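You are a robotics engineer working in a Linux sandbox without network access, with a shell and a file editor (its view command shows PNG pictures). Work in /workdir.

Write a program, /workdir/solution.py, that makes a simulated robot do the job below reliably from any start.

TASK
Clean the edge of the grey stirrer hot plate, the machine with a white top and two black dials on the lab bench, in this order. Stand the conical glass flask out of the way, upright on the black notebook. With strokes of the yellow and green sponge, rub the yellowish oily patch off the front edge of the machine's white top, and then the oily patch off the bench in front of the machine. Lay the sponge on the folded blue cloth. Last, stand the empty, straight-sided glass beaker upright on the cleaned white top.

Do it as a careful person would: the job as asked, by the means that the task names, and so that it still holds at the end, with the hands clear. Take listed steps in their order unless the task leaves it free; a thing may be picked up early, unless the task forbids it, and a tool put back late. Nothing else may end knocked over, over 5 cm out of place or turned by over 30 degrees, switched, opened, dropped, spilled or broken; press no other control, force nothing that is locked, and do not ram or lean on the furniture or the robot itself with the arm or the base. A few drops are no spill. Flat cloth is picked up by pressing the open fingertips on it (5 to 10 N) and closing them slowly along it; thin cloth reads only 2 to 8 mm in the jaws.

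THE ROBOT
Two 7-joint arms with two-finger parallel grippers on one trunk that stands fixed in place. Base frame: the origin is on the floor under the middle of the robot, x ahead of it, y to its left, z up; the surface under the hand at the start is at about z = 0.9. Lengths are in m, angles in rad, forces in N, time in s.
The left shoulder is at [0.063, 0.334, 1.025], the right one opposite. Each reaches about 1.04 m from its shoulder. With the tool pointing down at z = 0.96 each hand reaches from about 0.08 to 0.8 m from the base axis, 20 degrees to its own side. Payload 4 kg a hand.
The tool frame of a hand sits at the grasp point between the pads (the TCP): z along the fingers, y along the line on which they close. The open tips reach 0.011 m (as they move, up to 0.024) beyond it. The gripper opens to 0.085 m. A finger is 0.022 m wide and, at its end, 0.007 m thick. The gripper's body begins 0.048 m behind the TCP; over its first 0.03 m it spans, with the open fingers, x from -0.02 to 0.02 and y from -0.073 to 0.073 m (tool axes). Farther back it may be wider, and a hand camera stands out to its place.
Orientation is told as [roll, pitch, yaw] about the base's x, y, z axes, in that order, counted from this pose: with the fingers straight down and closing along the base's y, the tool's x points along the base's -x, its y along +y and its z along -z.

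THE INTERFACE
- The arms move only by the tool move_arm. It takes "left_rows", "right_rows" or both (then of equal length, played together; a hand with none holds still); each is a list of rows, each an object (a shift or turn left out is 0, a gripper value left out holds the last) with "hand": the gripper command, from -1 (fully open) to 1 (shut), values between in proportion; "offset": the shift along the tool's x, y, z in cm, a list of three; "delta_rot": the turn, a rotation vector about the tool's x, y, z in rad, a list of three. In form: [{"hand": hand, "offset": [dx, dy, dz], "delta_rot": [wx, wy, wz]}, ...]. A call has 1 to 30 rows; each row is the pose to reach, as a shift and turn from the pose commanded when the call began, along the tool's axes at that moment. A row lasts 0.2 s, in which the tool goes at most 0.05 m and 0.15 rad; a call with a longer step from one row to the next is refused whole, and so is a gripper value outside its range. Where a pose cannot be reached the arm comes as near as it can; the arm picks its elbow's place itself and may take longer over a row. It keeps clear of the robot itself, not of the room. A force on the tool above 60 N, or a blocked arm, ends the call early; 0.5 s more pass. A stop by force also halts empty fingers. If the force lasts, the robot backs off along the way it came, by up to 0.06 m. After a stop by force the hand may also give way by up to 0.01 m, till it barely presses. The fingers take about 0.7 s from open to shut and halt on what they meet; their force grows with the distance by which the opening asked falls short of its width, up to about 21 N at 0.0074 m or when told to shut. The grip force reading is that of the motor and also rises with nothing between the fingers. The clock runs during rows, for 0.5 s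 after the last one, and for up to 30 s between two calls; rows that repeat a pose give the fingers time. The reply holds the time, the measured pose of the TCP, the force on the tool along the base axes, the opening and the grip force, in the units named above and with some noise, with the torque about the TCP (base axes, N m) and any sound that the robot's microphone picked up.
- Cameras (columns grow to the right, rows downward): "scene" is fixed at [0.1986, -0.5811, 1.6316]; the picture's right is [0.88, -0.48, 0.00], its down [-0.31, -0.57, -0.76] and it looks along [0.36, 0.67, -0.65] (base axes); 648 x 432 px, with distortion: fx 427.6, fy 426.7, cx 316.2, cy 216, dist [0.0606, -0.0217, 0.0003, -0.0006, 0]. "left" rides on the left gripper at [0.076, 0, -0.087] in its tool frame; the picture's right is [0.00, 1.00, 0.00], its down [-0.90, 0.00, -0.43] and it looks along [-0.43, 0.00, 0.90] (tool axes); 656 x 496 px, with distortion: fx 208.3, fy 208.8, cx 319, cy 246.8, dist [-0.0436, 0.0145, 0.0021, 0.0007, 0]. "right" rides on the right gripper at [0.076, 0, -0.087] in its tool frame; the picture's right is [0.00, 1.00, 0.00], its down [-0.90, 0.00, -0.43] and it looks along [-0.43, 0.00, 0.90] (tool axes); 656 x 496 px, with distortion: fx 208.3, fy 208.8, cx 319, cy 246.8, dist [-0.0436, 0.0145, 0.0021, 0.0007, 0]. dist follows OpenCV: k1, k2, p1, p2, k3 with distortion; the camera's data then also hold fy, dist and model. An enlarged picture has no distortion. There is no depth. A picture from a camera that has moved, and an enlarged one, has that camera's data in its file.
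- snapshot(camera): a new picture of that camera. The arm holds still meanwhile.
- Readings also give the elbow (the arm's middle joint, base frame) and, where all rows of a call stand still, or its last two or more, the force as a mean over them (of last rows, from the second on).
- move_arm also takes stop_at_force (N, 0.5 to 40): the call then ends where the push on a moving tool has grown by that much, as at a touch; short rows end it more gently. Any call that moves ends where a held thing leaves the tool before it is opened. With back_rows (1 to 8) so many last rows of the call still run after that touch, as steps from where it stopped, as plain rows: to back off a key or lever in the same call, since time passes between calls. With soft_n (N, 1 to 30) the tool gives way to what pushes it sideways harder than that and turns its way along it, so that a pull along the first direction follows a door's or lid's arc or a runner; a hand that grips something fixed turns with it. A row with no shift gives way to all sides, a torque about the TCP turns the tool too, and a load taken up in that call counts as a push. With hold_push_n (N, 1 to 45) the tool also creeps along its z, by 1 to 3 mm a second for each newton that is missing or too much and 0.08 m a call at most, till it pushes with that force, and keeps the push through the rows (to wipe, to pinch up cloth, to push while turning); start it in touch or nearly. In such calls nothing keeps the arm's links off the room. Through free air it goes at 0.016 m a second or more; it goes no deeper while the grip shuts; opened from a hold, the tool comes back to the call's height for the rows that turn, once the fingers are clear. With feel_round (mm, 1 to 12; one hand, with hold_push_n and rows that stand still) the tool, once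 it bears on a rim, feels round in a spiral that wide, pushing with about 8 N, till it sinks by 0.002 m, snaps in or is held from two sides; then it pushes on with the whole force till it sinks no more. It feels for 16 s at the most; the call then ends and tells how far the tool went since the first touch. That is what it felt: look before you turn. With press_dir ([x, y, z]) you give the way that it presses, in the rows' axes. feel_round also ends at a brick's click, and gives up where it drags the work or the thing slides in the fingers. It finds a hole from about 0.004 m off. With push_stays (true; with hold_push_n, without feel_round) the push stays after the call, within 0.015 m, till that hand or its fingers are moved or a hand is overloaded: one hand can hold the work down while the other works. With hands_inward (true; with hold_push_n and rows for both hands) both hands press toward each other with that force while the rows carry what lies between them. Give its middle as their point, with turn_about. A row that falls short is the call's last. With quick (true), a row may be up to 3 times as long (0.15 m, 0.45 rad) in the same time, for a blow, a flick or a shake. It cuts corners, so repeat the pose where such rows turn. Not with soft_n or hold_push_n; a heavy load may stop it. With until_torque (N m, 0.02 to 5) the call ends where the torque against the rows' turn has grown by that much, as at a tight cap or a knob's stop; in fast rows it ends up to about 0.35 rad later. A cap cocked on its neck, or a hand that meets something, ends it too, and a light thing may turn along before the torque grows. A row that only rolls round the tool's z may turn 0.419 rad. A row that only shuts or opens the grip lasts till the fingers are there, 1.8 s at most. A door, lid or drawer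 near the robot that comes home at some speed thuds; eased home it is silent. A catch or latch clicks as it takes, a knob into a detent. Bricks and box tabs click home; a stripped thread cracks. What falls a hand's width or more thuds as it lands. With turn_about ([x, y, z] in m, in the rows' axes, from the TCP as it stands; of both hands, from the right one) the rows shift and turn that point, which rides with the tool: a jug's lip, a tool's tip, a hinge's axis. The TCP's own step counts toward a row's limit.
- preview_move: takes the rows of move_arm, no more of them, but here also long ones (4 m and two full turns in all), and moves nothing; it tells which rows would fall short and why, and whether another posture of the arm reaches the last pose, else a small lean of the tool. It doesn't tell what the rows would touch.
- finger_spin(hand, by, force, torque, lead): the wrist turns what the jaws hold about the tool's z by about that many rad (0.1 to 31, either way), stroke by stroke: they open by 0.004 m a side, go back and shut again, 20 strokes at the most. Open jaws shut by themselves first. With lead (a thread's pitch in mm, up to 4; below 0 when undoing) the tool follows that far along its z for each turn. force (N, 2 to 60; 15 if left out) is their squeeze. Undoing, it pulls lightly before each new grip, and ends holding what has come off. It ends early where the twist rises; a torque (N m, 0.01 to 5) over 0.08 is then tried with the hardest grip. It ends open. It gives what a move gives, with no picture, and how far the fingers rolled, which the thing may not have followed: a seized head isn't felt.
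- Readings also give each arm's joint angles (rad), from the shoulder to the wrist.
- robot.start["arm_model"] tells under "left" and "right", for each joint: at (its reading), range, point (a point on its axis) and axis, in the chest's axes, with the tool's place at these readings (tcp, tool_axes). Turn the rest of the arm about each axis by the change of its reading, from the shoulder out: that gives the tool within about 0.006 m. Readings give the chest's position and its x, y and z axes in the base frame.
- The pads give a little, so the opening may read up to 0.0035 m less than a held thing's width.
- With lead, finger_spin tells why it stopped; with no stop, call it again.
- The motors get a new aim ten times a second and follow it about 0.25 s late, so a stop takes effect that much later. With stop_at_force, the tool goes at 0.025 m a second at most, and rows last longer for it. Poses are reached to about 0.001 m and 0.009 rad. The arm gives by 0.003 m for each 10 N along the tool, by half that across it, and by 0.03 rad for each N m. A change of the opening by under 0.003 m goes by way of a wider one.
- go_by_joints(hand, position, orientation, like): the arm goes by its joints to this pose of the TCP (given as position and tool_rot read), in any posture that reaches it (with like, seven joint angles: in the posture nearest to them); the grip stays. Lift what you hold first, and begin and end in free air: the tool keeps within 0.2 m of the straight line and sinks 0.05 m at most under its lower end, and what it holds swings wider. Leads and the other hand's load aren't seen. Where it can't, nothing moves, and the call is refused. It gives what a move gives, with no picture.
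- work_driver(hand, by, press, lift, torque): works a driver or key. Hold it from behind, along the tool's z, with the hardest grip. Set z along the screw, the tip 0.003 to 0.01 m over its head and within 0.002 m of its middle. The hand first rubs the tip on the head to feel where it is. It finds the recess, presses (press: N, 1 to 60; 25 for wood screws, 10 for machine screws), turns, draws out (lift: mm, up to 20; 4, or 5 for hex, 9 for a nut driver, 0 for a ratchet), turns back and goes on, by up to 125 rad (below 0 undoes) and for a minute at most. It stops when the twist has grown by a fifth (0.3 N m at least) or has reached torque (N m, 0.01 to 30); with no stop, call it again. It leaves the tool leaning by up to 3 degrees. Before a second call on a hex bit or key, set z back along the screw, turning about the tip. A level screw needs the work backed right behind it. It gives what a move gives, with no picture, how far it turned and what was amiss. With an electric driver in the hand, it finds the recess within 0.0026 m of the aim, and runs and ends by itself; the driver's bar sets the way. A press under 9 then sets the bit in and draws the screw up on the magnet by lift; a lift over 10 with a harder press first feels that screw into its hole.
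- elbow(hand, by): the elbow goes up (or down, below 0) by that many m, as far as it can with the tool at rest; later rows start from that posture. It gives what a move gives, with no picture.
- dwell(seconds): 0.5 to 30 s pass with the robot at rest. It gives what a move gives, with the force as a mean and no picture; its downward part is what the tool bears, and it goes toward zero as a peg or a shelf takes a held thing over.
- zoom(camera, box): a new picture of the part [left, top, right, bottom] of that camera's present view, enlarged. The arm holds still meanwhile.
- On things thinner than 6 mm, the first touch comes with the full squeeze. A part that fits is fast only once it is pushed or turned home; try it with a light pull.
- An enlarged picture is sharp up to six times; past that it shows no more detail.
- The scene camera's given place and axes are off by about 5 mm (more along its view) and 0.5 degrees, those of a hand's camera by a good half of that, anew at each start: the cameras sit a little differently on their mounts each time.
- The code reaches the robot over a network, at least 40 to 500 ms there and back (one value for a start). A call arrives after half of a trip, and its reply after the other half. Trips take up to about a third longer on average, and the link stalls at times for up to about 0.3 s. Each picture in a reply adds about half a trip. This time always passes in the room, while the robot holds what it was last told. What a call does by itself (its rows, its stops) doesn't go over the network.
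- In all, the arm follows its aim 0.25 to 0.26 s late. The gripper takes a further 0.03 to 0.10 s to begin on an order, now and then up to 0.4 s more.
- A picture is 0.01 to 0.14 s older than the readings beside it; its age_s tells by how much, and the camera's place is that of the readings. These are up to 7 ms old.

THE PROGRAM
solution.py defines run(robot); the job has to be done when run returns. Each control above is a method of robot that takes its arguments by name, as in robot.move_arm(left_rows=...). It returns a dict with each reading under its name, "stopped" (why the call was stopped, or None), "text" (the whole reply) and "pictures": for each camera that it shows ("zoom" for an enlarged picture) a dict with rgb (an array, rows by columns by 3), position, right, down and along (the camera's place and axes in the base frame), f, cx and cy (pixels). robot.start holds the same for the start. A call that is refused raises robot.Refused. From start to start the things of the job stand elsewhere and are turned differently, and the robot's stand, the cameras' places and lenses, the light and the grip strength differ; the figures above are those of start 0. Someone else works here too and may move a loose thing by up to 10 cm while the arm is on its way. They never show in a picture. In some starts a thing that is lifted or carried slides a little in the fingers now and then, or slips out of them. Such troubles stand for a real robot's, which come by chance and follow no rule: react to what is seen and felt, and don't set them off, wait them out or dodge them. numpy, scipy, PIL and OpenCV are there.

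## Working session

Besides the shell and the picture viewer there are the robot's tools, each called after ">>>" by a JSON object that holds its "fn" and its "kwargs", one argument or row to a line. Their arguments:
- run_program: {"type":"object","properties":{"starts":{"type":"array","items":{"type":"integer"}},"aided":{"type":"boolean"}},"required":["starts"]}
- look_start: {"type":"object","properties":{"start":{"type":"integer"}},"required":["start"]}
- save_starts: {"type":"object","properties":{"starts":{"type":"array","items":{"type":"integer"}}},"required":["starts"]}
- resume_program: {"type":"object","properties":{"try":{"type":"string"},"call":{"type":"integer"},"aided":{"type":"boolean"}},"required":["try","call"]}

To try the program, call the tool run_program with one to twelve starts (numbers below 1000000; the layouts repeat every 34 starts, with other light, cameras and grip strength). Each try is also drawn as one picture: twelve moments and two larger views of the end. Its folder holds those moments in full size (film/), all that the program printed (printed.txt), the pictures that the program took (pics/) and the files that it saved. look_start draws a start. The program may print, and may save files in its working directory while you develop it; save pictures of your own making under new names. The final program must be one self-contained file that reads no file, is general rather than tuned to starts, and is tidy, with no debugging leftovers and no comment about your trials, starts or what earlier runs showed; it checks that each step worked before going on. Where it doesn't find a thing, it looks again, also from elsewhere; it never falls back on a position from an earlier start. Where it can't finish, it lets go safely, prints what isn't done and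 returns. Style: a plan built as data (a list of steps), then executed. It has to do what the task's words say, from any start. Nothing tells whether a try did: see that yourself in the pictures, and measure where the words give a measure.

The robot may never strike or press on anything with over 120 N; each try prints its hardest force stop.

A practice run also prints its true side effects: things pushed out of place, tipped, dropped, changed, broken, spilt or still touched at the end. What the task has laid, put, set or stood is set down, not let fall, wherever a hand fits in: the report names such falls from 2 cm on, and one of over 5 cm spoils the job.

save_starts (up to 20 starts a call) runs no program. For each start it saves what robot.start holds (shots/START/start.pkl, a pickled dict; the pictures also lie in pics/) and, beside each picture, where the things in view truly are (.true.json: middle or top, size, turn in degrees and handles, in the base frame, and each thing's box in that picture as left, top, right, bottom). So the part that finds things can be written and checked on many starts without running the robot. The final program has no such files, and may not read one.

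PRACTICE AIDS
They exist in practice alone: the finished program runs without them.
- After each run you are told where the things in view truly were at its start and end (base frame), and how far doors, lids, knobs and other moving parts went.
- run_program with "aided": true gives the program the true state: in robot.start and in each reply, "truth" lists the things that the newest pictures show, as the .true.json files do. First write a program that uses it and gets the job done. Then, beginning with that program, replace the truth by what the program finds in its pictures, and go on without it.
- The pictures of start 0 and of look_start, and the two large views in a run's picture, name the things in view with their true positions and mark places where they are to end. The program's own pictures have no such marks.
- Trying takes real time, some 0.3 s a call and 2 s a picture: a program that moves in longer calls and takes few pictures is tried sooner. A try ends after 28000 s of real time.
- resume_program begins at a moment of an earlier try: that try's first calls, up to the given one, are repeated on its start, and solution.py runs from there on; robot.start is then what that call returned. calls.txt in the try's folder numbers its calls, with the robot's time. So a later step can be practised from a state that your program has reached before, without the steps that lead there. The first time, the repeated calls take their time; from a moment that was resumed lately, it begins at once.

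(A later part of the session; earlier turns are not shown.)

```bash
        if abs(arm.opening - glass.grip_width) > 0.007:
            raise Setback(f"the fingers did not close on the {glass.name}")

    def held_sag(self, arm):
        """How far the held glass has slid down in the fingers."""
        glass = arm.load
        sag = rim_sag(arm.look(), glass, arm.pose)
        if arm.opening < glass.grip_width - 0.008:
            raise Setback(f"the {glass.name} slipped out of the fingers")
        return 0.0 if sag is None else max(sag - arm.first_sag, 0.0)

    def lift_glass(self, arm, foot):
        """Raises the held glass till its foot is at a height, watching the hold on the way."""
        start = arm.pose
        for pose in in_steps([start, at_height(start, foot + arm.load.grip_height)], 0.065):
            arm.go(pose, pace=0.008)
            if self.held_sag(arm) > 0.016:
                raise Setback(f"the {arm.load.name} slid down in the fingers")

    def glass_stand(self, arm, slab):
        """The pose in which the held glass stands on the middle of a slab."""
        glass, xy = arm.load, self.places[slab].xy
        options = []
        for turn in np.arange(-1.2, 1.21, 0.1):
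            stand = pose_at(xy, slab.top + glass.grip_height, arm.bearing(xy) + turn, arm.source[4])
            options.append((0.004 * abs(turn), [stand, backed(stand, HOVER)]))
        choice = self.choose(arm, options, self.obstacles(glass))
        if choice is None:
            raise Setback(f"there is no room over the {slab.name}")
        return choice[0]

    def stands_on(self, glass, slab):
        place = self.places[glass]
        return place.z == slab.top and self.margin(place.xy, slab) > glass.profile[0][1] + 0.005

    def stand_glass(self, glass, slab):
        """Stands a glass upright on the middle of a slab, and sees that it stands there."""
        arm = self.arms[glass.hand]
        if arm.load is not glass:
            self.take_glass(glass)
        self.lift_glass(arm, max(self.places[glass].z, slab.top) + CARRY_GAP)
        cruise = arm.pose[2]
        for _ in range(4):
            stand = self.glass_stand(arm, slab)
            self.travel(arm, at_height(stand, cruise), pace=0.025)
            if not self.still_there(slab, arm):
                continue
            low = stand[2] + self.held_sag(arm) + CARRY_GAP
            if low > cruise - 0.01:
                break
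            arm.go(at_height(stand, low), pace=0.015)
            if self.still_there(slab, arm):
                break
        else:
            raise Setback(f"the {slab.name} did not stay in one place")
        if not self.touch_down(arm, stand[2]):
            arm.go(at_height(stand, cruise), pace=0.015)
            raise Setback(f"the {slab.name} was not felt under the {glass.name}")
        self.places[glass] = self.places[glass]._replace(xy=stand[:2], z=slab.top)
        self.release(arm)
        seen = self.examine(arm, arm.look(), glass, self.places[glass])
        self.places[glass] = seen or self.locate(glass, arm)
        if not self.stands_on(glass, slab):
            raise Setback(f"the {glass.name} does not stand on the {slab.name}")

    # ---- the sponge

    def sponge_grasp(self, arm, place):
        """A grasp across the sponge's middle, as square to it as there is room for, or None."""
        bearing, options = arm.bearing(place.xy), []
        for end, skew in product((0, np.pi), np.arange(-0.4, 0.41, 0.1)):
            turn = wrap(place.yaw + end + skew - bearing)
            grasp = pose_at(place.xy, place.z + SPONGE.grip_height, bearing + turn, SPONGE.lean)
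            options.append((0.002 * abs(turn + 0.3) + 0.07 * skew ** 2, [backed(grasp, 0.11), grasp]))
        choice = self.choose(arm, options, self.obstacles(*([WHITE_TOP] if place.z == WHITE_TOP.top else [])))
        return choice and choice[1]

    def draw_sponge_clear(self, arm):
        """Slides the sponge into the open under the shut fingertips."""
        place, options = self.places[SPONGE], []
        for length, way in product((0.03, 0.05), np.arange(0, 6.2, np.pi / 6)):
            end = place._replace(xy=place.xy + length * unit(way))
            if self.surface_height(end.xy) == place.z and self.sponge_grasp(arm, end) is not None:
                room = clearance([self.sponge_grasp(arm, end)], self.obstacles())
                for turn in np.arange(-1.5, 1.51, 0.25):
                    press = pose_at(place.xy, place.z + SPONGE.height + 0.016, arm.bearing(place.xy) + turn, 0.3)
                    options.append((0.002 * abs(turn) + 0.1 * length + ROOM - min(room, ROOM),
                                    [backed(press, HOVER), press, pose_at(end.xy, *press[2:])]))
        choice = self.choose(arm, options, self.obstacles(), opening=0.0)
        if choice is None:
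            raise Setback("there is no room to get at the sponge")
        above, press, end = choice
        self.travel(arm, above)
        arm.grip(0.0)
        arm.feel(at_height(press, press[2] - 0.012), force=6.0)
        arm.go(at_height(end, arm.pose[2] - 0.003), pace=0.005)
        arm.go(backed(end, 0.11), pace=0.02)
        arm.grip(OPEN)

    def take_sponge(self):
        """Pinches the sponge across its middle, unless the hand holds it already."""
        arm = self.arms[SPONGE.hand]
        if arm.load is SPONGE:
            return
        self.places[SPONGE] = self.spot_sponge(arm.look()) or self.locate(SPONGE, arm)
        for _ in range(6):
            before = self.places[SPONGE]
            grasp = self.sponge_grasp(arm, before)
            if grasp is None:
                self.draw_sponge_clear(arm)
            else:
                self.travel(arm, backed(grasp, 0.11))
            view = arm.look()
            place = self.spot_sponge(view)
            if not place:
                self.locate(SPONGE, arm)
                continue
            place = self.places[SPONGE] = place._replace(xy=place.xy - camera_skew(view, arm.pose))
            same = distance(place.xy, before.xy) < 0.006 and abs(wrap(place.yaw - before.yaw, np.pi)) < 0.1
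            if same and grasp is not None:
                break
        else:
            raise Setback("the hand did not get in line with the sponge")
        grasp = pose_at(place.xy, *grasp[2:])
        arm.go(backed(grasp, 0.05), pace=0.015)
        if arm.feel(grasp) and arm.pose[2] > grasp[2] + 0.005:
            arm.go(backed(grasp, 0.11), pace=0.02)
            raise Setback("the fingers did not get round the sponge")
        arm.load, arm.source = SPONGE, grasp
        arm.grip(SPONGE.grip_width)
        arm.go(at_height(grasp, grasp[2] + 0.07), pace=0.012)
        self.look_with_sponge(arm)

    @staticmethod
    def look_with_sponge(arm):
        view = arm.look()
        if not sponge_sits_well(view, arm.pose):
            raise Setback("the sponge does not sit well in the fingers")
        return view

    def lay_sponge(self):
        """Lays the sponge on the middle of the cloth, and sees that it lies there."""
        arm = self.arms[SPONGE.hand]
        self.take_sponge()
        for _ in range(5):
            before, options = self.places[CLOTH], []
            for turn, short in product(np.arange(-0.9, 0.91, 0.1), (0, 0.015, 0.03)):
                heading = arm.bearing(before.xy) + turn
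                over = pose_at(before.xy - short * unit(heading), CLOTH.top + SPONGE.hang + 0.02,
                               heading, SPONGE.lean)
                # Coming in low from the front keeps the wrist clear of the shelf over the bench.
                front = pose_at(over[:2] - 0.15 * unit(heading), over[2] + 0.13, heading, SPONGE.lean)
                options.append((0.004 * abs(turn) + 0.5 * short, [front, over]))
            choice = self.choose(arm, options, self.obstacles())
            if choice is None:
                raise Setback("there is no room over the cloth")
            front, over = choice
            self.travel(arm, front)
            seen = find_slab([self.look_with_sponge(arm)], CLOTH, before.xy, 0.25)
            self.places[CLOTH] = seen or self.locate(CLOTH, arm)
            if seen and distance(seen.xy, before.xy) < 0.01:
                arm.go(over, pace=0.02)
                if self.still_there(CLOTH, arm):
                    break
                arm.go(front)
        else:
            raise Setback("the cloth did not stay in one place")
        self.touch_down(arm, CLOTH.top + SPONGE.hang)
        self.release(arm)
        arm.go(front)
        self.places[SPONGE] = self.spot_sponge(arm.look()) or self.locate(SPONGE, arm)
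        if not self.sponge_on_cloth():
            raise Setback("the sponge does not lie on the cloth")

    def sponge_on_cloth(self):
        return self.margin(self.places[SPONGE].xy, CLOTH) > 0.035

    # ---- the oil

    def oil_field(self, surface):
        """The grid, its height and the cells in which oil is sought on a surface."""
        top = self.places[WHITE_TOP]
        if surface == "white top":
            grid = Grid(top.xy, 0.12, 0.001)
            return grid, top.z, self.margin(grid.xy, WHITE_TOP) > -0.004
        middle = top.xy - (DIALS_SHIFT + 0.09) * unit(top.yaw)
        grid = Grid(middle, 0.15, 0.001)
        return grid, BENCH, outside(grid.xy, middle, (0.07, MACHINE_HALF[1] + 0.02), top.yaw) < 0

    def look_for_oil(self, arm, surface):
        """The cells with oil on a surface, from the first viewpoint that shows its patch."""
        grid, z, region = self.oil_field(surface)
        known = self.patches.get(surface)
        if known is not None:
            region = region & (grid.grown(known, 0.04) > 0)
        middle = grid.xy[region].mean(0)
        reach = distance(grid.xy[region if known is None else known], middle).max()
        for turn in (0, 0.5, -0.5):
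            heading = arm.bearing(middle) + turn
            back = 0.11 + min(reach, 0.08)
            options = [(0.05 * rise, [pose_at(middle - back * unit(heading), z + 0.11 + rise, heading, SPONGE.lean)])
                       for rise in (0, 0.05, 0.1, 0.15)]
            choice = self.choose(arm, options, self.obstacles(), load=SPONGE)
            if choice is None:
                continue
            self.travel(arm, choice[0])
            view = arm.zoom(self.look_with_sponge(arm), middle, (z,), 0.11)
            oil, examined = find_oil(view, grid, z, region & ~self.behind_glass(view, grid, z))
            if known is None and oil.any():
                return oil & (grid.grown(blobs(oil)[0], 0.04) > 0) if surface == "bench" else oil
            if known is not None and (oil.any() or examined[known].mean() > 0.95):
                return oil
        raise Setback(f"the patch on the {surface} was not seen")

    def behind_glass(self, view, grid, z):
        hidden = np.zeros(grid.xy.shape[:2], bool)
        for glass in (FLASK, BEAKER):
            if self.arms[glass.hand].load is not glass:
                xy, foot, _ = self.places[glass]
                for level in np.linspace(foot, foot + glass.circles[0][0], 10):
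                    if z <= level < view.eye[2] - 0.02:
                        scale = (view.eye[2] - z) / (view.eye[2] - level)
                        shadow = view.eye[:2] + scale * (xy - view.eye[:2])
                        hidden |= distance(grid.xy, shadow) < scale * glass.profile[0][1] + 0.005
        return hidden

    def plan_lanes(self, arm, spots, z):
        """Lanes (pairs of poses, in one list) along which the sponge sweeps over all the spots."""
        top, on_top = self.places[WHITE_TOP], z == WHITE_TOP.top
        bearing, options = arm.bearing(spots.mean(0)), []
        for turn, reach, overrun in product(np.arange(-1.0, 1.01, 0.1), (0.026, 0.034, 0.042), (0.012, 0.0)):
            heading = bearing + turn
            way = top.yaw + np.pi / 2 if on_top else heading + np.pi / 2
            frame = np.array([unit(heading), unit(way)])
            if abs(np.linalg.det(frame)) < 0.5:
                continue
            along, across = (spots @ np.linalg.inv(frame)).T
            spread = max(np.ptp(along) - 2 * reach, 0)
            count = 1 + int(np.ceil(spread / 0.04))
            lanes = (along.min() + along.max() + np.linspace(-spread, spread, count)) / 2
            half = max(np.ptp(across) / 2, 0.02) + overrun
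            ends = (across.min() + across.max()) / 2 + np.array([-half, half])
            points = np.array(list(product(lanes, ends))) @ frame
            if on_top:
                square, limit = np.array([unit(top.yaw), unit(way)]), WHITE_TOP.size[0] / 2 - 0.022
                points = top.xy + np.clip((points - top.xy) @ square.T, -limit, limit) @ square
            cost = 0.003 * abs(heading - top.yaw if on_top else turn) + 0.4 * (reach - 0.026) - 0.4 * overrun
            options.append((cost, [pose_at(xy, z + SPONGE.grip_height, heading, SPONGE.lean) for xy in points]))
        return self.choose(arm, options, self.obstacles(*([WHITE_TOP] if on_top else [])), load=SPONGE)

    def rub(self, arm, spots, z):
        """One round of strokes to and fro over some spots, at a steady push."""
        lanes = self.plan_lanes(arm, spots, z)
        if lanes is None and z == BENCH and self.arms[BEAKER.hand].load is None:
            self.hold_beaker_aside(spots.mean(0))
            lanes = self.plan_lanes(arm, spots, z)
        if lanes is None:
            raise Setback("there is no room for the strokes")
        self.travel(arm, at_height(lanes[0], z + SPONGE.hang + 0.015))
        if not self.touch_down(arm, z + SPONGE.hang):
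            arm.go(at_height(lanes[0], z + SPONGE.hang + 0.03), pace=0.012)
            raise Setback("the sponge did not meet the surface")
        for ends in zip(lanes[::2], lanes[1::2]):
            for _ in range(STROKES // 2):
                arm.go(*(at_height(end, arm.pose[2]) for end in (*ends, ends[0])), pace=0.011,
                       hold_push_n=RUB_FORCE, press_dir=(-UP @ axes(lanes[0])).tolist())
        arm.go(at_height(arm.pose, z + SPONGE.hang + 0.03), pace=0.012)

    def hold_beaker_aside(self, patch):
        """Picks the beaker up early, as it stands where the sponge has to go."""
        arm = self.arms[BEAKER.hand]
        self.rest(SPONGE.hand)
        self.take_glass(BEAKER)
        self.lift_glass(arm, WHITE_TOP.top + CARRY_GAP)
        self.travel(arm, pose_at(patch + (0, 0.22), arm.pose[2], -0.8, arm.source[4]), pace=0.025)

    def rub_off(self, surface):
        """Rubs till no oil shows, then over the whole patch again for the film that hardly shows."""
        arm = self.arms[SPONGE.hand]
        self.take_sponge()
        grid, z, _ = self.oil_field(surface)
        polished = False
        for _ in range(8):
            oil = self.look_for_oil(arm, surface)
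            if polished and not oil.any():
                return
            self.patches[surface] = self.patches.get(surface, oil) | oil
            if z == BENCH:
                self.watch_beaker()
            polished = not oil.any()
            self.rub(arm, grid.xy[self.patches[surface] if polished else oil], z)
        raise Setback(f"oil still shows on the {surface}")

    def watch_beaker(self):
        """Checks where the beaker stands, since the strokes on the bench pass close to it."""
        arm = self.arms[BEAKER.hand]
        if arm.load is None:
            seen = self.examine(arm, arm.look(), BEAKER, self.places[BEAKER])
            self.places[BEAKER] = seen or self.locate(BEAKER, arm)


Step = namedtuple("Step", "aim action arguments")

PLAN = [
    Step("find the things on the bench", Job.survey, ()),
    Step("stand the flask on the notebook", Job.stand_glass, (FLASK, NOTEBOOK)),
    Step("take the sponge", Job.take_sponge, ()),
    Step("rub the oil off the white top", Job.rub_off, ("white top",)),
    Step("rub the oil off the bench", Job.rub_off, ("bench",)),
    Step("lay the sponge on the cloth", Job.lay_sponge, ()),
    Step("take the right hand clear", Job.rest, ("right",)),
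    Step("stand the beaker on the white top", Job.stand_glass, (BEAKER, WHITE_TOP)),
    Step("take the left hand clear", Job.rest, ("left",)),
]


def attempt(aim, action, *arguments):
    """Does one action; False, with the reason printed, if it did not work."""
    try:
        action(*arguments)
    except Setback as setback:
        print(f"Could not {aim}: {setback}.")
        return False
    return True


def carry_out(job, step):
    """Does a step; after a setback the hands are freed and it is begun again."""
    for _ in range(ATTEMPTS):
        if attempt(step.aim, step.action, job, *step.arguments):
            return True
        for side, arm in job.arms.items():
            attempt(f"free the {side} hand", job.put_back, arm)
    return False


def run(robot):
    job = Job(robot)
    for index, step in enumerate(PLAN):
        if not carry_out(job, step):
            for side in job.arms:
                attempt(f"take the {side} hand clear", job.rest, side)
            print("Not done: " + "; ".join(left.aim for left in PLAN[index:]) + ".")
            return
    print("All steps are done.")
E
cat > dev/wrap.py <<'E'


# ============================ development harness (not part of the final program)
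import pickle as _pickle, sys as _sys, traceback as _tb
def _log(*a):
    with open("log.txt", "a") as f: f.write(" ".join(map(str, a)) + "\n")
def _fmt(v):
    if isinstance(v, Place): return "(%.4f %.4f z%.3f yaw%.0f)" % (*v.xy, v.z, np.degrees(v.yaw))
    if isinstance(v, (Slab, Glass, Sponge)): return v.name
    if isinstance(v, np.ndarray): return str(np.round(v, 4).tolist()) if v.size < 8 else ("<%d cells>" % v.sum() if v.dtype == bool else "<%d>" % len(v))
    if isinstance(v, (list, tuple)): return "[" + ", ".join(_fmt(x) for x in v[:6]) + "]"
    if isinstance(v, float): return "%.4f" % v
    if isinstance(v, (str, bool, int, type(None), np.bool_)): return str(v)
    return "."
class _Proxy:
    def __init__(self, robot):
        self.r, self.start, self.Refused, self.n, self.truth = robot, robot.start, robot.Refused, 0, {}
        self.note("start", {}, robot.start)
    def note(self, name, kw, r):
        for x in r.get("truth") or []:
            o = self.truth.get(x["name"]); self.truth[x["name"]] = x
            if "centre" in x and x["name"] != "test tube" and (o is not None and np.linalg.norm(np.subtract(o["centre"], x["centre"])) > 0.0025):
                _log("      *", x["name"], x["centre"], x.get("tilt"), x.get("yaw"))
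        stack = [f.name for f in _tb.extract_stack() if f.name in _NAMES]
        if name == "move_arm":
            h = "left" if "left_rows" in kw else "right"
            extra = [l for l in r["text"].split("\n") if not l.startswith(("clock", "left_", "right_", "chest", "left joints", "right joints", "stopped in"))]
            _log(" ", self.n, r["clock"], h[0], stack[-1] if stack else "", len(kw[h + "_rows"]), r[h + "_position"], r[h + "_tool_rot"], "F", r[h + "_ft_force"], "w", r[h + "_grip_width"], r[h + "_grasp_force"], "el", np.round(r[h + "_elbow"], 2).tolist(), (r["stopped"] or "")[:75], extra or "")
        for c, p in (r.get("pictures") or {}).items():
            tag = stack[-1] if stack else "start"
            _pickle.dump((dict(p, rgb=cv2.imencode(".png", p["rgb"])[1]), dict(self.truth), {k: v for k, v in r.items() if k not in ("pictures", "truth")}), open(f"x_{self.n:03d}_{tag}_{kw.get('camera', c)}{'_zoom' if c == 'zoom' else ''}.pkl", "wb"))
    def __getattr__(self, name):
        def call(**kw):
            r = getattr(self.r, name)(**kw); self.n += 1; self.note(name, kw, r); return r
        return call
_NAMES = {k for k in vars(Job) if not k.startswith("_")} - {"travel", "route"}
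_P = [None]
def _trace(name):
    f = globals()[name]
    def g(*a, **k):
        _PEAKS.clear()
        out = f(*a, **k); _log("    >", _P[0].n, name, " ".join(s for s in map(_fmt, a) if s != "."), "=>", _fmt(out), ("score %.2f" % (_PEAKS[0] if name == "measure_glass" else max(_PEAKS))) if _PEAKS else ""); return out
    globals()[name] = g
_PEAKS = []
_peak = Grid.peak
def _pk(self, s):
    o = _peak(self, s); _PEAKS.append(o[1]); return o
Grid.peak = _pk
for _n in "find_slab measure_glass rim_sag camera_skew find_sponge sponge_sits_well find_cylinder find_balance find_oil".split(): _trace(_n)
_attempt = attempt
def attempt(aim, *a):
    _log("STEP", aim); ok = _attempt(aim, *a)
    if not ok: _log("SETBACK")
    return ok
_choose = Job.choose
def _ch(arm, options, blocks, opening=OPEN, load=None, **k):
    c = _choose(arm, options, blocks, opening, load, **k)
    _log("    > choose", _sys._getframe(1).f_code.co_name, _fmt(c), c and "room %.4f" % clearance([c[0], *in_steps(c, 0.02)], blocks, opening, load)); return c
Job.choose = staticmethod(_ch)
_run = run
def run(robot):
    _P[0] = _Proxy(robot)
    _run(_P[0])
E
cat dev/src.py dev/wrap.py > solution.py
cat > dev/e6.py <<'E'
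from geo import rec,recs,things,origin
from src import *
import time,src
np.set_printoptions(precision=3,suppress=True,linewidth=200)
PK=[];_p=Grid.peak
def pk(s,x):
    o=_p(s,x);PK.append(o[1]);return o
Grid.peak=pk
def sc():
    m=max(PK);PK.clear();return round(m,2)
for s in range(4):
    r='005_start%d'%s;V=lambda t,h='open':View(rec(recs(r,t)[0])[0],h)
    views=[V(t) for t in('survey_left','survey_right','start_left','start_right')];T=things(s)
    t=time.time()
    top=find_slab(views,WHITE_TOP,WORK_MIDDLE,WORK_HALF);print(s,'top',top.xy-origin(s)[:2],top.yaw,sc(),end=' ')
    for sl,n in((NOTEBOOK,'notebook'),(CLOTH,'folded cleaning cloth')):
        p=find_slab(views,sl,WORK_MIDDLE,WORK_HALF);print(sl.name,p.xy-T[n]['centre'][:2],sc(),end=' ')
    print('cyl',find_cylinder(views)-T['measuring cylinder']['centre'][:2],sc(),'pan',find_balance(views,top),T['balance pan']['centre'][:2],sc(),'sp',find_sponge(views[1],0.9),'%.1fs'%(time.time()-t))
    c=T['notebook']['centre'][:2]
    for t in('over_notebook','low_notebook'):
        p=find_slab([V(t,'holding'),V('over_notebook_scene',None)],NOTEBOOK,c,0.25);print('   ',t,p and p.xy-c,sc(),end='')
    c=T['folded cleaning cloth']['centre'][:2]
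    p=find_slab([V('cloth','holding')],CLOTH,c,0.25);print('    cloth',p and p.xy-c,sc(),end='')
    p=find_slab([V('cloth_low','holding')],CLOTH,c,0.25);print('    low',p and p.xy-c,sc(),end='')
    p=find_slab([V('over_plate','holding')],WHITE_TOP,top.xy,0.25);print('    top',p and p.xy-top.xy,sc())
    class L: pass
    def pose(t,h):
        l=L();l.readings=rec(recs(r,t)[0])[2];return Arm(l,h).pose
    print('    sag',[rim_sag(V(t),FLASK,pose(t,'right')) for t in('flask_in','flask_held','over_notebook','low_notebook')],[rim_sag(V(t),BEAKER,pose(t,'left')) for t in('beaker_in','beaker_held','over_plate')],[sponge_sits_well(V(t),pose(t,'right')) for t in('sponge_held','cloth')],pose('start_left','left'),pose('start_left','right'))
E
cd dev; python3 e6.py | sed 's/np.float64//g; s/0000000[0-9]*//g;s/9999999[0-9]*//g'
```

```text
0 top [-0.002  0.004] 0.0 0.72 notebook [0.    0.008] 0.69 blue cloth [-0.008  0.006] 0.64 cyl [-0.04   0.109] 0.51 pan [0.569 0.447] [0.568, 0.44] 0.54 sp Place(xy=array([0.402, 0.011]), z=0.9, yaw=-1.446441411972046) 1.0s
    over_notebook [0.    0.004] 0.56    low_notebook [-0.004  0.004] 0.62    cloth [0. 0.] 0.31    low [-0.004  0.   ] 0.3    top None 0.0
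    sag [(-0.002), (0.006), (1.734723475976807e-18), (1.734723475976807e-18)] [(0.009), None, None] [np.True_, np.True_] [ 0.316  0.205  1.201 -3.142 -0.   ] [ 0.372 -0.055  1.201  3.143 -0.   ]
1 top [-0.006  0.004] 0.0 0.59 notebook [-0.002 -0.   ] 0.67 blue cloth [-0.012 -0.002] 0.57 cyl [-0.04  0.11] 0.51 pan [0.565 0.337] [0.568, 0.34] 0.55 sp Place(xy=array([ 0.517, -0.117]), z=0.9, yaw=-1.124691128730774) 1.0s
    over_notebook [0.012 0.004] 0.51    low_notebook [0.008 0.   ] 0.64    cloth [0. 0.] 0.29    low [-0.004 -0.004] 0.3    top [ 0.    -0.004] 0.57
    sag [(-0.005), (0.015), (0.012), (0.006)] [(0.009), (0.012), (0.009)] [np.True_, np.True_] [ 0.359  0.112  1.201 -3.142 -0.   ] [ 0.335 -0.171  1.201  3.142 -0.   ]
2 top [ 0.    -0.002] 0.0 0.82 notebook [0.002 0.001] 0.71 blue cloth [-0.013  0.002] 0.54 cyl [-0.005  0.009] 0.53 pan [0.518 0.388] [0.518, 0.39] 0.66 sp Place(xy=array([ 0.36 , -0.006]), z=0.9, yaw=0.06885654479265213) 1.0s
    over_notebook [0.016 0.016] 0.49    low_notebook [0.004 0.004] 0.64    cloth [-0.004  0.   ] 0.3    low [-0.004  0.   ] 0.27    top [0.    0.004] 0.56
    sag [(-0.002), (0.003), (1.734723475976807e-18), (1.734723475976807e-18)] [(0.006), (0.009), (0.006)] [np.True_, np.True_] [ 0.348  0.143  1.231 -3.142 -0.   ] [ 0.366 -0.084  1.201  3.144 -0.   ]
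3 top [-0.002  0.   ] 0.0 0.73 notebook [0.    0.004] 0.71 blue cloth [-0.006  0.001] 0.62 cyl [-0.01   0.004] 0.64 pan [0.569 0.445] [0.568, 0.44] 0.56 sp Place(xy=array([ 0.56 , -0.006]), z=0.9, yaw=-0.6610428690910339) 0.9s
    over_notebook [0.008 0.004] 0.59    low_notebook [0. 0.] 0.64    cloth [0. 0.] 0.48    low [0. 0.] 0.46    top [-0.004  0.   ] 0.56
    sag [(-0.005), (0.006), (1.734723475976807e-18), (1.734723475976807e-18)] [(0.003), (0.003), (1.734723475976807e-18)] [np.True_, np.False_] [ 0.335  0.172  1.201 -3.142 -0.   ] [ 0.359 -0.114  1.234  3.142 -0.   ]
```

```bash
cd /workdir; ls; ls dev runs; wc -l dev/*.py; sed -n 1,420p dev/src.py
```

```text
dev
pics
runs
shots
solution.py
start0
dev:
aided.py
aided_run.py
base.py
e1.py
e2.py
e3.py
e4.py
e5.py
e6.py
g.py
geo.py
m1.png
m2.png
mont.py
src.py
t2.py
tab.py
vis.py
wrap.py

runs:
003_start5
004_start8
005_start0
005_start1
005_start2
005_start3
006_start0
007_start0
  138 dev/aided.py
   93 dev/aided_run.py
   94 dev/base.py
   16 dev/e1.py
   20 dev/e2.py
   36 dev/e3.py
   10 dev/e4.py
   29 dev/e5.py
   29 dev/e6.py
   45 dev/g.py
   31 dev/geo.py
   15 dev/mont.py
 1117 dev/src.py
   16 dev/t2.py
   18 dev/tab.py
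   54 dev/vis.py
   63 dev/wrap.py
 1824 total
"""Clean the front edge of the stirrer hot plate.

Things are found by matching their outlines and colours in top-down views made from the camera
pictures. A hand pose is [x, y, z, heading, lean]: the fingers lean from straight down toward the
heading, and the hand camera rides on that side, so that it looks about straight down.
Lengths are in m, angles in rad and forces in N.
"""
from collections import namedtuple
from itertools import product

import cv2
import numpy as np
from scipy.signal import fftconvolve
from scipy.spatial.transform import Rotation


class Setback(Exception):
    """A step did not work; it may be tried again."""


# ------------------------------------------------------------------------------------ the things

BENCH = 0.9
WORK_MIDDLE, WORK_HALF = (0.55, -0.03), (0.37, 0.52)

# Where a thing is: its middle, the height of the surface under it (a slab's own top), its turn.
Place = namedtuple("Place", "xy z yaw")
# A flat rectangle with a level top.
Slab = namedtuple("Slab", "name size top colour")
# Glassware. circles: (height, radius) of what shows from above, the rim first; profile: (height,
# radius) of the cylinders that enclose it; spout: how far that stands out from the rim.
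Glass = namedtuple("Glass", "name hand circles profile spout grip_height grip_width leans")
Sponge = namedtuple("Sponge", "name hand size height grip_height grip_width lean hang")
# An obstacle: an upright box with rounded corners.
Block = namedtuple("Block", "xy half yaw radius top")

WHITE_TOP = Slab("white top", (0.174, 0.174), BENCH + 0.100, "white")
NOTEBOOK = Slab("notebook", (0.152, 0.210), BENCH + 0.013, "dark")
CLOTH = Slab("blue cloth", (0.158, 0.158), BENCH + 0.020, "blue")
FLASK = Glass("flask", "right",
              circles=((0.144, 0.0175), (0.002, 0.0305), (0.012, 0.0405)),
              profile=((0.045, 0.042), (0.085, 0.034), (0.145, 0.024)),
              spout=0.0, grip_height=0.125, grip_width=0.036, leans=(0.65, 0.8, 0.95))
BEAKER = Glass("beaker", "left",
               circles=((0.094, 0.0342), (0.002, 0.0275), (0.002, 0.033)),
               profile=((0.095, 0.038),),
               spout=0.0038, grip_height=0.067, grip_width=0.0685, leans=(0.25, 0.35))
SPONGE = Sponge("sponge", "right", size=(0.09, 0.06), height=0.032,
                grip_height=0.028, grip_width=0.03, lean=0.45, hang=0.037)

MACHINE_HALF, MACHINE_SHIFT = (0.136, 0.1), 0.015    # its body, which juts out before the white top
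DIALS_HALF, DIALS_SHIFT, DIALS_HEIGHT = (0.015, 0.065), 0.16, 0.07
PAN_RADIUS, PAN_HEIGHT, BALANCE_HALF, BALANCE_HEIGHT = 0.045, 0.1, (0.09, 0.11), 0.31
CYLINDER_FOOT, CYLINDER_RADIUS, CYLINDER_HEIGHT = 0.03, 0.022, 0.25


# -------------------------------------------------------------------------------------- geometry

UP = np.array([0.0, 0.0, 1.0])


def unit(angle):
    return np.array([np.cos(angle), np.sin(angle)])


def wrap(angle, period=2 * np.pi):
    return (angle + period / 2) % period - period / 2


def distance(a, b):
    """Level distance between points, places' middles or poses."""
    return np.linalg.norm(np.asarray(a)[..., :2] - np.asarray(b)[..., :2], axis=-1)


def outside(xy, middle, half, yaw):
    """How far points lie outside a rectangle (below 0 inside it)."""
    over = np.abs((xy - middle) @ np.array([unit(yaw), unit(yaw + np.pi / 2)]).T) - half
    return np.linalg.norm(np.maximum(over, 0), axis=-1) + np.minimum(over.max(-1), 0)


def pose_at(xy, z, heading, lean):
    return np.array([xy[0], xy[1], z, heading, lean], float)


def axes(pose):
    """The tool's x, y and z as columns."""
    ahead = np.append(unit(pose[3]), 0.0)
    cos, sin = unit(pose[4])
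    return np.column_stack([cos * ahead + sin * UP, [ahead[1], -ahead[0], 0], sin * ahead - cos * UP])


def at_height(pose, z):
    return pose_at(pose, z, pose[3], pose[4])


def backed(pose, by):
    """The pose drawn back along the fingers."""
    return np.append(pose[:3] - by * axes(pose)[:, 2], pose[3:])


def in_steps(way, pace, turn=0.125):
    """Poses along a way, without its first, at most one pace and one turn apart."""
    steps = []
    for a, b in zip(way, way[1:]):
        count = max(np.linalg.norm(b[:3] - a[:3]) / pace, np.linalg.norm(b[3:] - a[3:]) / turn, 1)
        steps += list(np.linspace(a, b, int(np.ceil(count)) + 1)[1:])
    return steps


# ---------------------------------------------------------------------------------------- seeing

def blur(image, sigma):
    return cv2.GaussianBlur(image, (0, 0), sigma)


def disc(radius, cell):
    size = 2 * int(round(radius / cell)) + 1
    return cv2.getStructuringElement(cv2.MORPH_ELLIPSE, (size, size))


def blobs(mask):
    """The connected parts of a mask, the largest first."""
    count, labels, stats, _ = cv2.connectedComponentsWithStats(mask.astype(np.uint8))
    order = sorted(range(1, count), key=lambda k: -stats[k, cv2.CC_STAT_AREA])
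    return [labels == k for k in order[:20]]


class Grid:
    """Square cells on a level plane."""

    def __init__(self, middle, half, cell):
        counts = np.ceil(np.broadcast_to(half, 2) / cell).astype(int)
        ticks = [middle[k] + cell * np.arange(-n, n + 1) for k, n in enumerate(counts)]
        self.xy = np.stack(np.meshgrid(*ticks, indexing="ij"), -1)
        self.cell = cell

    def peak(self, score):
        at = np.unravel_index(np.argmax(score), score.shape)
        return self.xy[at], float(score[at])

    def opened(self, mask, radius):
        return cv2.morphologyEx(mask.astype(np.uint8), cv2.MORPH_OPEN, disc(radius, self.cell)) > 0

    def grown(self, values, radius):
        return cv2.dilate(values.astype(np.float32), disc(radius, self.cell))


class View:
    """A picture with its camera. hand: "open" or "holding" for a camera that rides on a hand."""

    def __init__(self, picture, hand=None):
        self.picture, self.hand = picture, hand
        self.eye = np.asarray(picture["position"], float)
        self.slack = 0.004 if hand else 0.009

    def pixels(self, points):
        pic = self.picture
        rays = np.asarray(points, float) - self.eye
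        depth = np.maximum(rays @ pic["along"], 1e-3)
        x, y = rays @ pic["right"] / depth, rays @ pic["down"] / depth
        if pic.get("dist") is not None:
            k1, k2, p1, p2, k3 = pic["dist"]
            r = np.minimum(x * x + y * y, 6.0)
            gain = 1 + r * (k1 + r * (k2 + r * k3))
            x, y = (x * gain + 2 * p1 * x * y + p2 * (r + 2 * x * x),
                    y * gain + 2 * p2 * x * y + p1 * (r + 2 * y * y))
        uv = [pic["cx"] + pic["f"] * x, pic["cy"] + pic.get("fy", pic["f"]) * y]
        return np.stack(uv, -1).astype(np.float32)

    def shows(self, uv):
        """Which pixels lie in the picture, clear of the camera's own hand and its load."""
        pic = self.picture
        rows, columns = pic["rgb"].shape[:2]
        u, v = uv[..., 0], uv[..., 1]
        seen = (u > 1) & (u < columns - 2) & (v > 1) & (v < rows - 2)
        x, y = np.abs(u - pic["cx"]) / pic["f"], (v - pic["cy"]) / pic["f"]
        if self.hand == "open":
            seen &= (y < 0.13 + 0.6 * np.maximum(x - 0.5, 0)) | ((x < 0.29) & (y < 0.55))
        elif self.hand == "holding":
            seen &= y < np.where(x < 0.3, -0.05, 0.05 + 0.6 * (x - 0.3))
        return seen

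    def from_above(self, grid, z):
        """The log colours of a grid's cells at a height, and which cells are in view."""
        points = np.dstack([grid.xy, np.full(grid.xy.shape[:2], z)])
        uv = self.pixels(points)
        rgb = self.picture["rgb"].astype(np.float32)
        per_cell = self.picture["f"] * grid.cell / np.linalg.norm(points.mean((0, 1)) - self.eye)
        if per_cell > 1.3:
            rgb = blur(rgb, 0.4 * per_cell)
        flat = cv2.remap(rgb, uv, None, cv2.INTER_LINEAR, borderMode=cv2.BORDER_REPLICATE)
        return np.log(flat + 15), self.shows(uv)


def edges(tone):
    """Edges as complex numbers: twice their normal's angle, and a size near 1 where they are clear."""
    gx, gy = cv2.Scharr(tone, -1, 0, 1) / 32, cv2.Scharr(tone, -1, 1, 0) / 32
    real, imag, power = (blur(part.mean(2), 0.8)
                         for part in (gx * gx - gy * gy, 2 * gx * gy, gx * gx + gy * gy))
    return (real + 1j * imag) / (power + 0.012 ** 2)


def circle_pattern(radius, cell):
    points = Grid((0, 0), radius + 3 * cell, cell).xy @ [1, 1j]
    weight = np.exp(-0.5 * ((np.abs(points) - radius) / (0.7 * cell)) ** 2)
    return weight / weight.sum() * np.exp(-2j * np.angle(points))


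def rectangle_patterns(size, yaw, cell):
    """A rectangle's outline and its face."""
    points = Grid((0, 0), np.hypot(*size) / 2 + 3 * cell, cell).xy @ [1, 1j] * np.exp(-1j * yaw)
    u, v = np.abs(points.real) - size[0] / 2, np.abs(points.imag) - size[1] / 2
    weight = np.exp(-0.5 * (np.maximum(u, v) / (0.8 * cell)) ** 2)
    face = np.maximum(u, v) < 0
    return weight / weight.sum() * np.where(u > v, 1, -1) * np.exp(-2j * yaw), face / face.sum()


def match(field, pattern):
    return fftconvolve(field.astype(np.complex64), pattern.astype(np.complex64), "same").real


def coloured(tone, colour):
    red, green, blue = np.moveaxis(tone, -1, 0)
    if colour == "blue":
        return (blue - red > 0.4) & (blue - green > 0.2)
    if colour == "green":
        return (green - red > 0.25) & (green - blue > 0.2)
    if colour == "yellow":
        return (np.minimum(red, green) - blue > 0.35) & (green - red < 0.25)
    plain = np.ptp(tone, axis=-1) < 0.35
    return plain & ((green > np.log(140)) if colour == "white" else (green < np.log(150)))


def find_slab(views, slab, middle, half):
    """The place where outline and colour fit a slab best in all views, or None."""
    grid = Grid(middle, half, 0.004)
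    layers = []
    for view in views:
        tone, seen = view.from_above(grid, slab.top)
        layers.append((edges(tone) * seen, coloured(tone, slab.colour) & seen, seen, view.slack))
    alike, in_view = (np.sum([layer[k] for layer in layers], 0) for k in (1, 2))
    best, place = 0.2, None
    for yaw in np.radians(np.arange(-45, 45 if slab.size[0] == slab.size[1] else 135, 3)):
        outline, face = rectangle_patterns(slab.size, yaw, grid.cell)
        fit = sum(grid.grown(match(field, outline), slack) for field, _, _, slack in layers)
        cover = match(in_view, face)
        xy, score = grid.peak(blur(fit / (cover + 0.5) * match(alike, face) / (cover + 0.01), 0.8))
        if score > best:
            best, place = score, Place(xy, slab.top, yaw)
    return place


def circles_fit(view, grid, circles, z):
    """How well level circles above each cell show, the first counting double; and how much of
    them is in view."""
    weights = np.array([2.0] + [1.0] * (len(circles) - 1))
    fit = cover = 0.0
    for weight, (height, radius) in zip(weights / weights.sum(), circles):
        tone, seen = view.from_above(grid, z + height)
        pattern = circle_pattern(radius, grid.cell)
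        fit = fit + weight * match(edges(tone) * seen, pattern)
        cover = cover + weight * match(seen, np.abs(pattern))
    return fit, cover


def circles_vote(views, grid, circles, z):
    fits = [circles_fit(view, grid, circles, z) for view in views]
    total = sum(grid.grown(fit, view.slack) for view, (fit, _) in zip(views, fits))
    return blur(total / (sum(cover for _, cover in fits) + 0.7), 1.0)


def measure_glass(view, glass, near):
    """The exact place of an upright glass in an enlarged picture (yaw: its spout), or None."""
    grid = Grid(near.xy, 0.066, 0.0008)
    fit, _ = circles_fit(view, grid, glass.circles, near.z)
    xy, score = grid.peak(fit * (distance(grid.xy, near.xy) < 0.02))
    if score < 0.52:
        return None
    height, radius = glass.circles[0]
    field = edges(view.from_above(grid, near.z + height)[0])
    rim = sum(match(field, circle_pattern(radius + more, grid.cell)) for more in (-0.002, 0, 0.002))
    xy, _ = grid.peak(rim * (distance(grid.xy, xy) < 0.003))
    return Place(xy, near.z, spout_angle(field, grid, xy, glass) if glass.spout else 0.0)


def spout_angle(field, grid, xy, glass):
    """The direction in which the rim's edges slant outward from both sides."""
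    angles, flank = np.radians(np.arange(0, 360, 3)), np.linspace(0.07, 0.28, 12)
    bulge = glass.circles[0][1] + glass.spout * np.cos(flank / 0.36 * np.pi / 2) ** 2
    radii = bulge + np.linspace(-0.0025, 0.0025, 9)[:, None]
    slants = []
    for side in (1, -1):
        outward = np.exp(1j * (angles[:, None, None] + side * flank))
        cells = (radii * outward + (xy - grid.xy[0, 0]) @ [1, 1j]) / grid.cell
        i, j = (np.clip(np.rint(k).astype(int), 0, len(field) - 1) for k in (cells.real, cells.imag))
        slants.append(side * (field[i, j] / outward ** 2).imag.mean((1, 2)))
    return angles[np.argmax(np.minimum(*slants))]


def rim_sag(view, glass, pose):
    """How far the rim of a glass between the fingers lies under its proper height, or None."""
    grid = Grid(pose, 0.056, 0.001)
    height, radius = glass.circles[0]
    pattern, close = circle_pattern(radius + 0.001, grid.cell), distance(grid.xy, pose) < 0.014
    sags = np.arange(-0.009, 0.055, 0.003)
    rim = pose[2] - glass.grip_height + height
    fits = np.array([(match(edges(view.from_above(grid, rim - sag)[0]), pattern) * close).max()
                     for sag in sags])
    return sags[np.argmax(fits > 0.88 * fits.max())] if fits.max() > 0.55 else None


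def camera_skew(view, pose):
    """How far to one side the camera sees the middle between its own open fingers."""
    tone = np.log(blur(view.picture["rgb"].astype(np.float32).mean(2), 0.8) + 15)
    across, along = np.meshgrid(np.arange(0.036, 0.056, 0.0004), np.arange(-0.035, 0.01, 0.001))

    def finger(y):
        uv = view.pixels(np.dstack([np.full_like(y, 0.011), y, along]) @ axes(pose).T + pose[:3])
        steps = np.sqrt(np.abs(np.diff(cv2.remap(tone, uv, None, cv2.INTER_LINEAR), axis=1)))
        return (steps - steps.mean()) / (steps.std() + 1e-6)

    likeness, shift = max(((finger(shift + across) * finger(shift - across)).mean(), shift)
                          for shift in np.arange(-0.01, 0.01, 0.00025))
    return (shift if likeness > 0.4 else 0.0) * axes(pose)[:2, 1]


def find_sponge(view, z):
    """The place of the sponge lying at a height, if it is wholly in view, or None."""
    grid = Grid(WORK_MIDDLE, WORK_HALF, 0.0015)
    tone, seen = view.from_above(grid, z + SPONGE.height)
    green = coloured(tone, "green")
    for mask in (green, green | coloured(tone, "yellow")):
        for blob in blobs(grid.opened(mask & seen, 0.006)):
            corners = cv2.boxPoints(cv2.minAreaRect(grid.xy[blob].astype(np.float32) * 1000)) / 1000
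            short, long = sorted(np.diff(corners[:3], axis=0), key=np.linalg.norm)
            ratios = np.linalg.norm([long, short], axis=1) / SPONGE.size
            if 0.8 < ratios.min() and ratios.max() < 1.3 and seen[grid.grown(blob, 0.003) > 0].all():
                return Place(corners.mean(0).astype(float), z, float(np.arctan2(long[1], long[0])))
    return None


def sponge_sits_well(view, pose):
    """Whether the sponge's front half stands out of the fingers as it does in a good grip."""
    grid = Grid(pose, 0.08, 0.001)
    tone, _ = view.from_above(grid, pose[2] + SPONGE.height - SPONGE.grip_height)
    ahead = (grid.xy - pose[:2]) @ unit(pose[3])
    parts = blobs(grid.opened(coloured(tone, "green") & (ahead > 0.01), 0.003))
    if not parts:
        return False
    return parts[0].sum() * grid.cell ** 2 > 0.001 and 0.03 < ahead[parts[0]].max() < 0.063


def find_cylinder(views):
    """The middle of the tall measuring cylinder's small blue foot, or None."""
    grid = Grid(WORK_MIDDLE, WORK_HALF, 0.003)
    radii = distance(Grid((0, 0), 2 * CYLINDER_FOOT, grid.cell).xy, (0, 0)) / CYLINDER_FOOT
    foot, around = radii < 0.9, (radii > 1.3) & (radii < 1.8)
    pattern = foot / foot.sum() - around / around.sum()
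    layers = [view.from_above(grid, BENCH + 0.008) for view in views]
    blue = sum(1.0 * (coloured(tone, "blue") & seen) for tone, seen in layers)
    xy, score = grid.peak(match(blue / (sum(1.0 * seen for _, seen in layers) + 0.3), pattern))
    return xy if score > 0.35 else None


def find_balance(views, white_top):
    """The middle of the balance's round pan, or None."""
    grid = Grid(white_top.xy, (0.25, 0.4), 0.0025)
    vote = circles_vote(views, grid, ((PAN_HEIGHT, PAN_RADIUS),), BENCH)
    for view in views:
        tone, seen = view.from_above(grid, BENCH + PAN_HEIGHT)
        vote[coloured(tone, "blue") & seen] = 0
    xy, score = grid.peak(vote * (distance(grid.xy, white_top.xy) > 0.2))
    return xy if score > 0.3 else None


def find_oil(view, grid, z, region):
    """The cells of a region that are yellower than the bare surface, and the cells examined."""
    tone, seen = view.from_above(grid, z)
    tone = blur(tone, 1.0)
    region = region & seen & (grid.grown(grid.opened(coloured(tone, "green"), 0.003), 0.012) == 0)
    if not region.any():
        return region, region
    unlike = np.abs(tone[..., 1] - np.median(tone[..., 1][region])) > 0.5
    region = region & (grid.grown(grid.opened(unlike, 0.003), 0.003) == 0)
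    yellow = tone[..., :2].min(2) - tone[..., 2]
    bare = np.percentile(yellow[region], 40) if region.any() else 0.0
    return grid.opened(region & (yellow - bare > 0.05), 0.002), region


# ---------------------------------------------------------------------------------------- moving

OPEN = 0.085
WRIST = 0.31                      # from the wrist joint to the TCP
WRIST_RANGE = (0.28, 0.715)       # from the shoulder to the wrist joint, at ease
SHOULDERS = {"left": np.array([0.063, 0.334, 1.025]), "right": np.array([0.063, -0.334, 1.025])}
# High poses from which a hand overlooks the bench; it rests at its first one.
LOOKOUTS = {
    "left": np.array([[0.30, 0.35, 1.26, 0, 0.35], [0.34, 0.22, 1.27, 0, 0.35],
                      [0.27, 0.25, 1.25, 0, 0.3]]),
    "right": np.array([[0.41, -0.11, 1.28, 0, 0.33], [0.48, -0.02, 1.27, 0, 0.45],
                       [0.36, -0.26, 1.26, 0, 0.35], [0.31, -0.05, 1.24, 0, 0.3]]),
}


def hand_balls(opening):
    """Balls (x, y, z, radius in the tool frame) that enclose the hand, its cameras and the wrist."""
    pad, knuckle = opening / 2 + 0.004, 0.043 + 0.13 * opening
    one_side = [(0.006, pad, 0.012, 0.006), (-0.006, pad, 0.012, 0.006), (0, pad, -0.01, 0.011),
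                (0, pad + 0.01, -0.033, 0.015), (0, knuckle, -0.056, 0.018),
                (0, knuckle, -0.072, 0.021), (0.07, 0.025, -0.15, 0.028)]
    middle = [(0, 0, -0.075, 0.03), (0, 0, -0.11, 0.042), (0.078, 0, -0.099, 0.024),
              (-0.05, 0, -0.112, 0.027), (0, 0, -WRIST, 0.07)]
    wrist = [(0, 0, z, 0.047) for z in (-0.15, -0.19, -0.23, -0.27)]
    return np.array(one_side + [(x, -y, z, r) for x, y, z, r in one_side] + middle + wrist)


def clearance(poses, blocks, opening=OPEN, load=None):
    """The least gap between obstacles and a hand, with its load, over some poses."""
    balls = hand_balls(load.grip_width if load else opening)
    parts = []                    # x, y, z, radius as a ball, radius as a level disc
```

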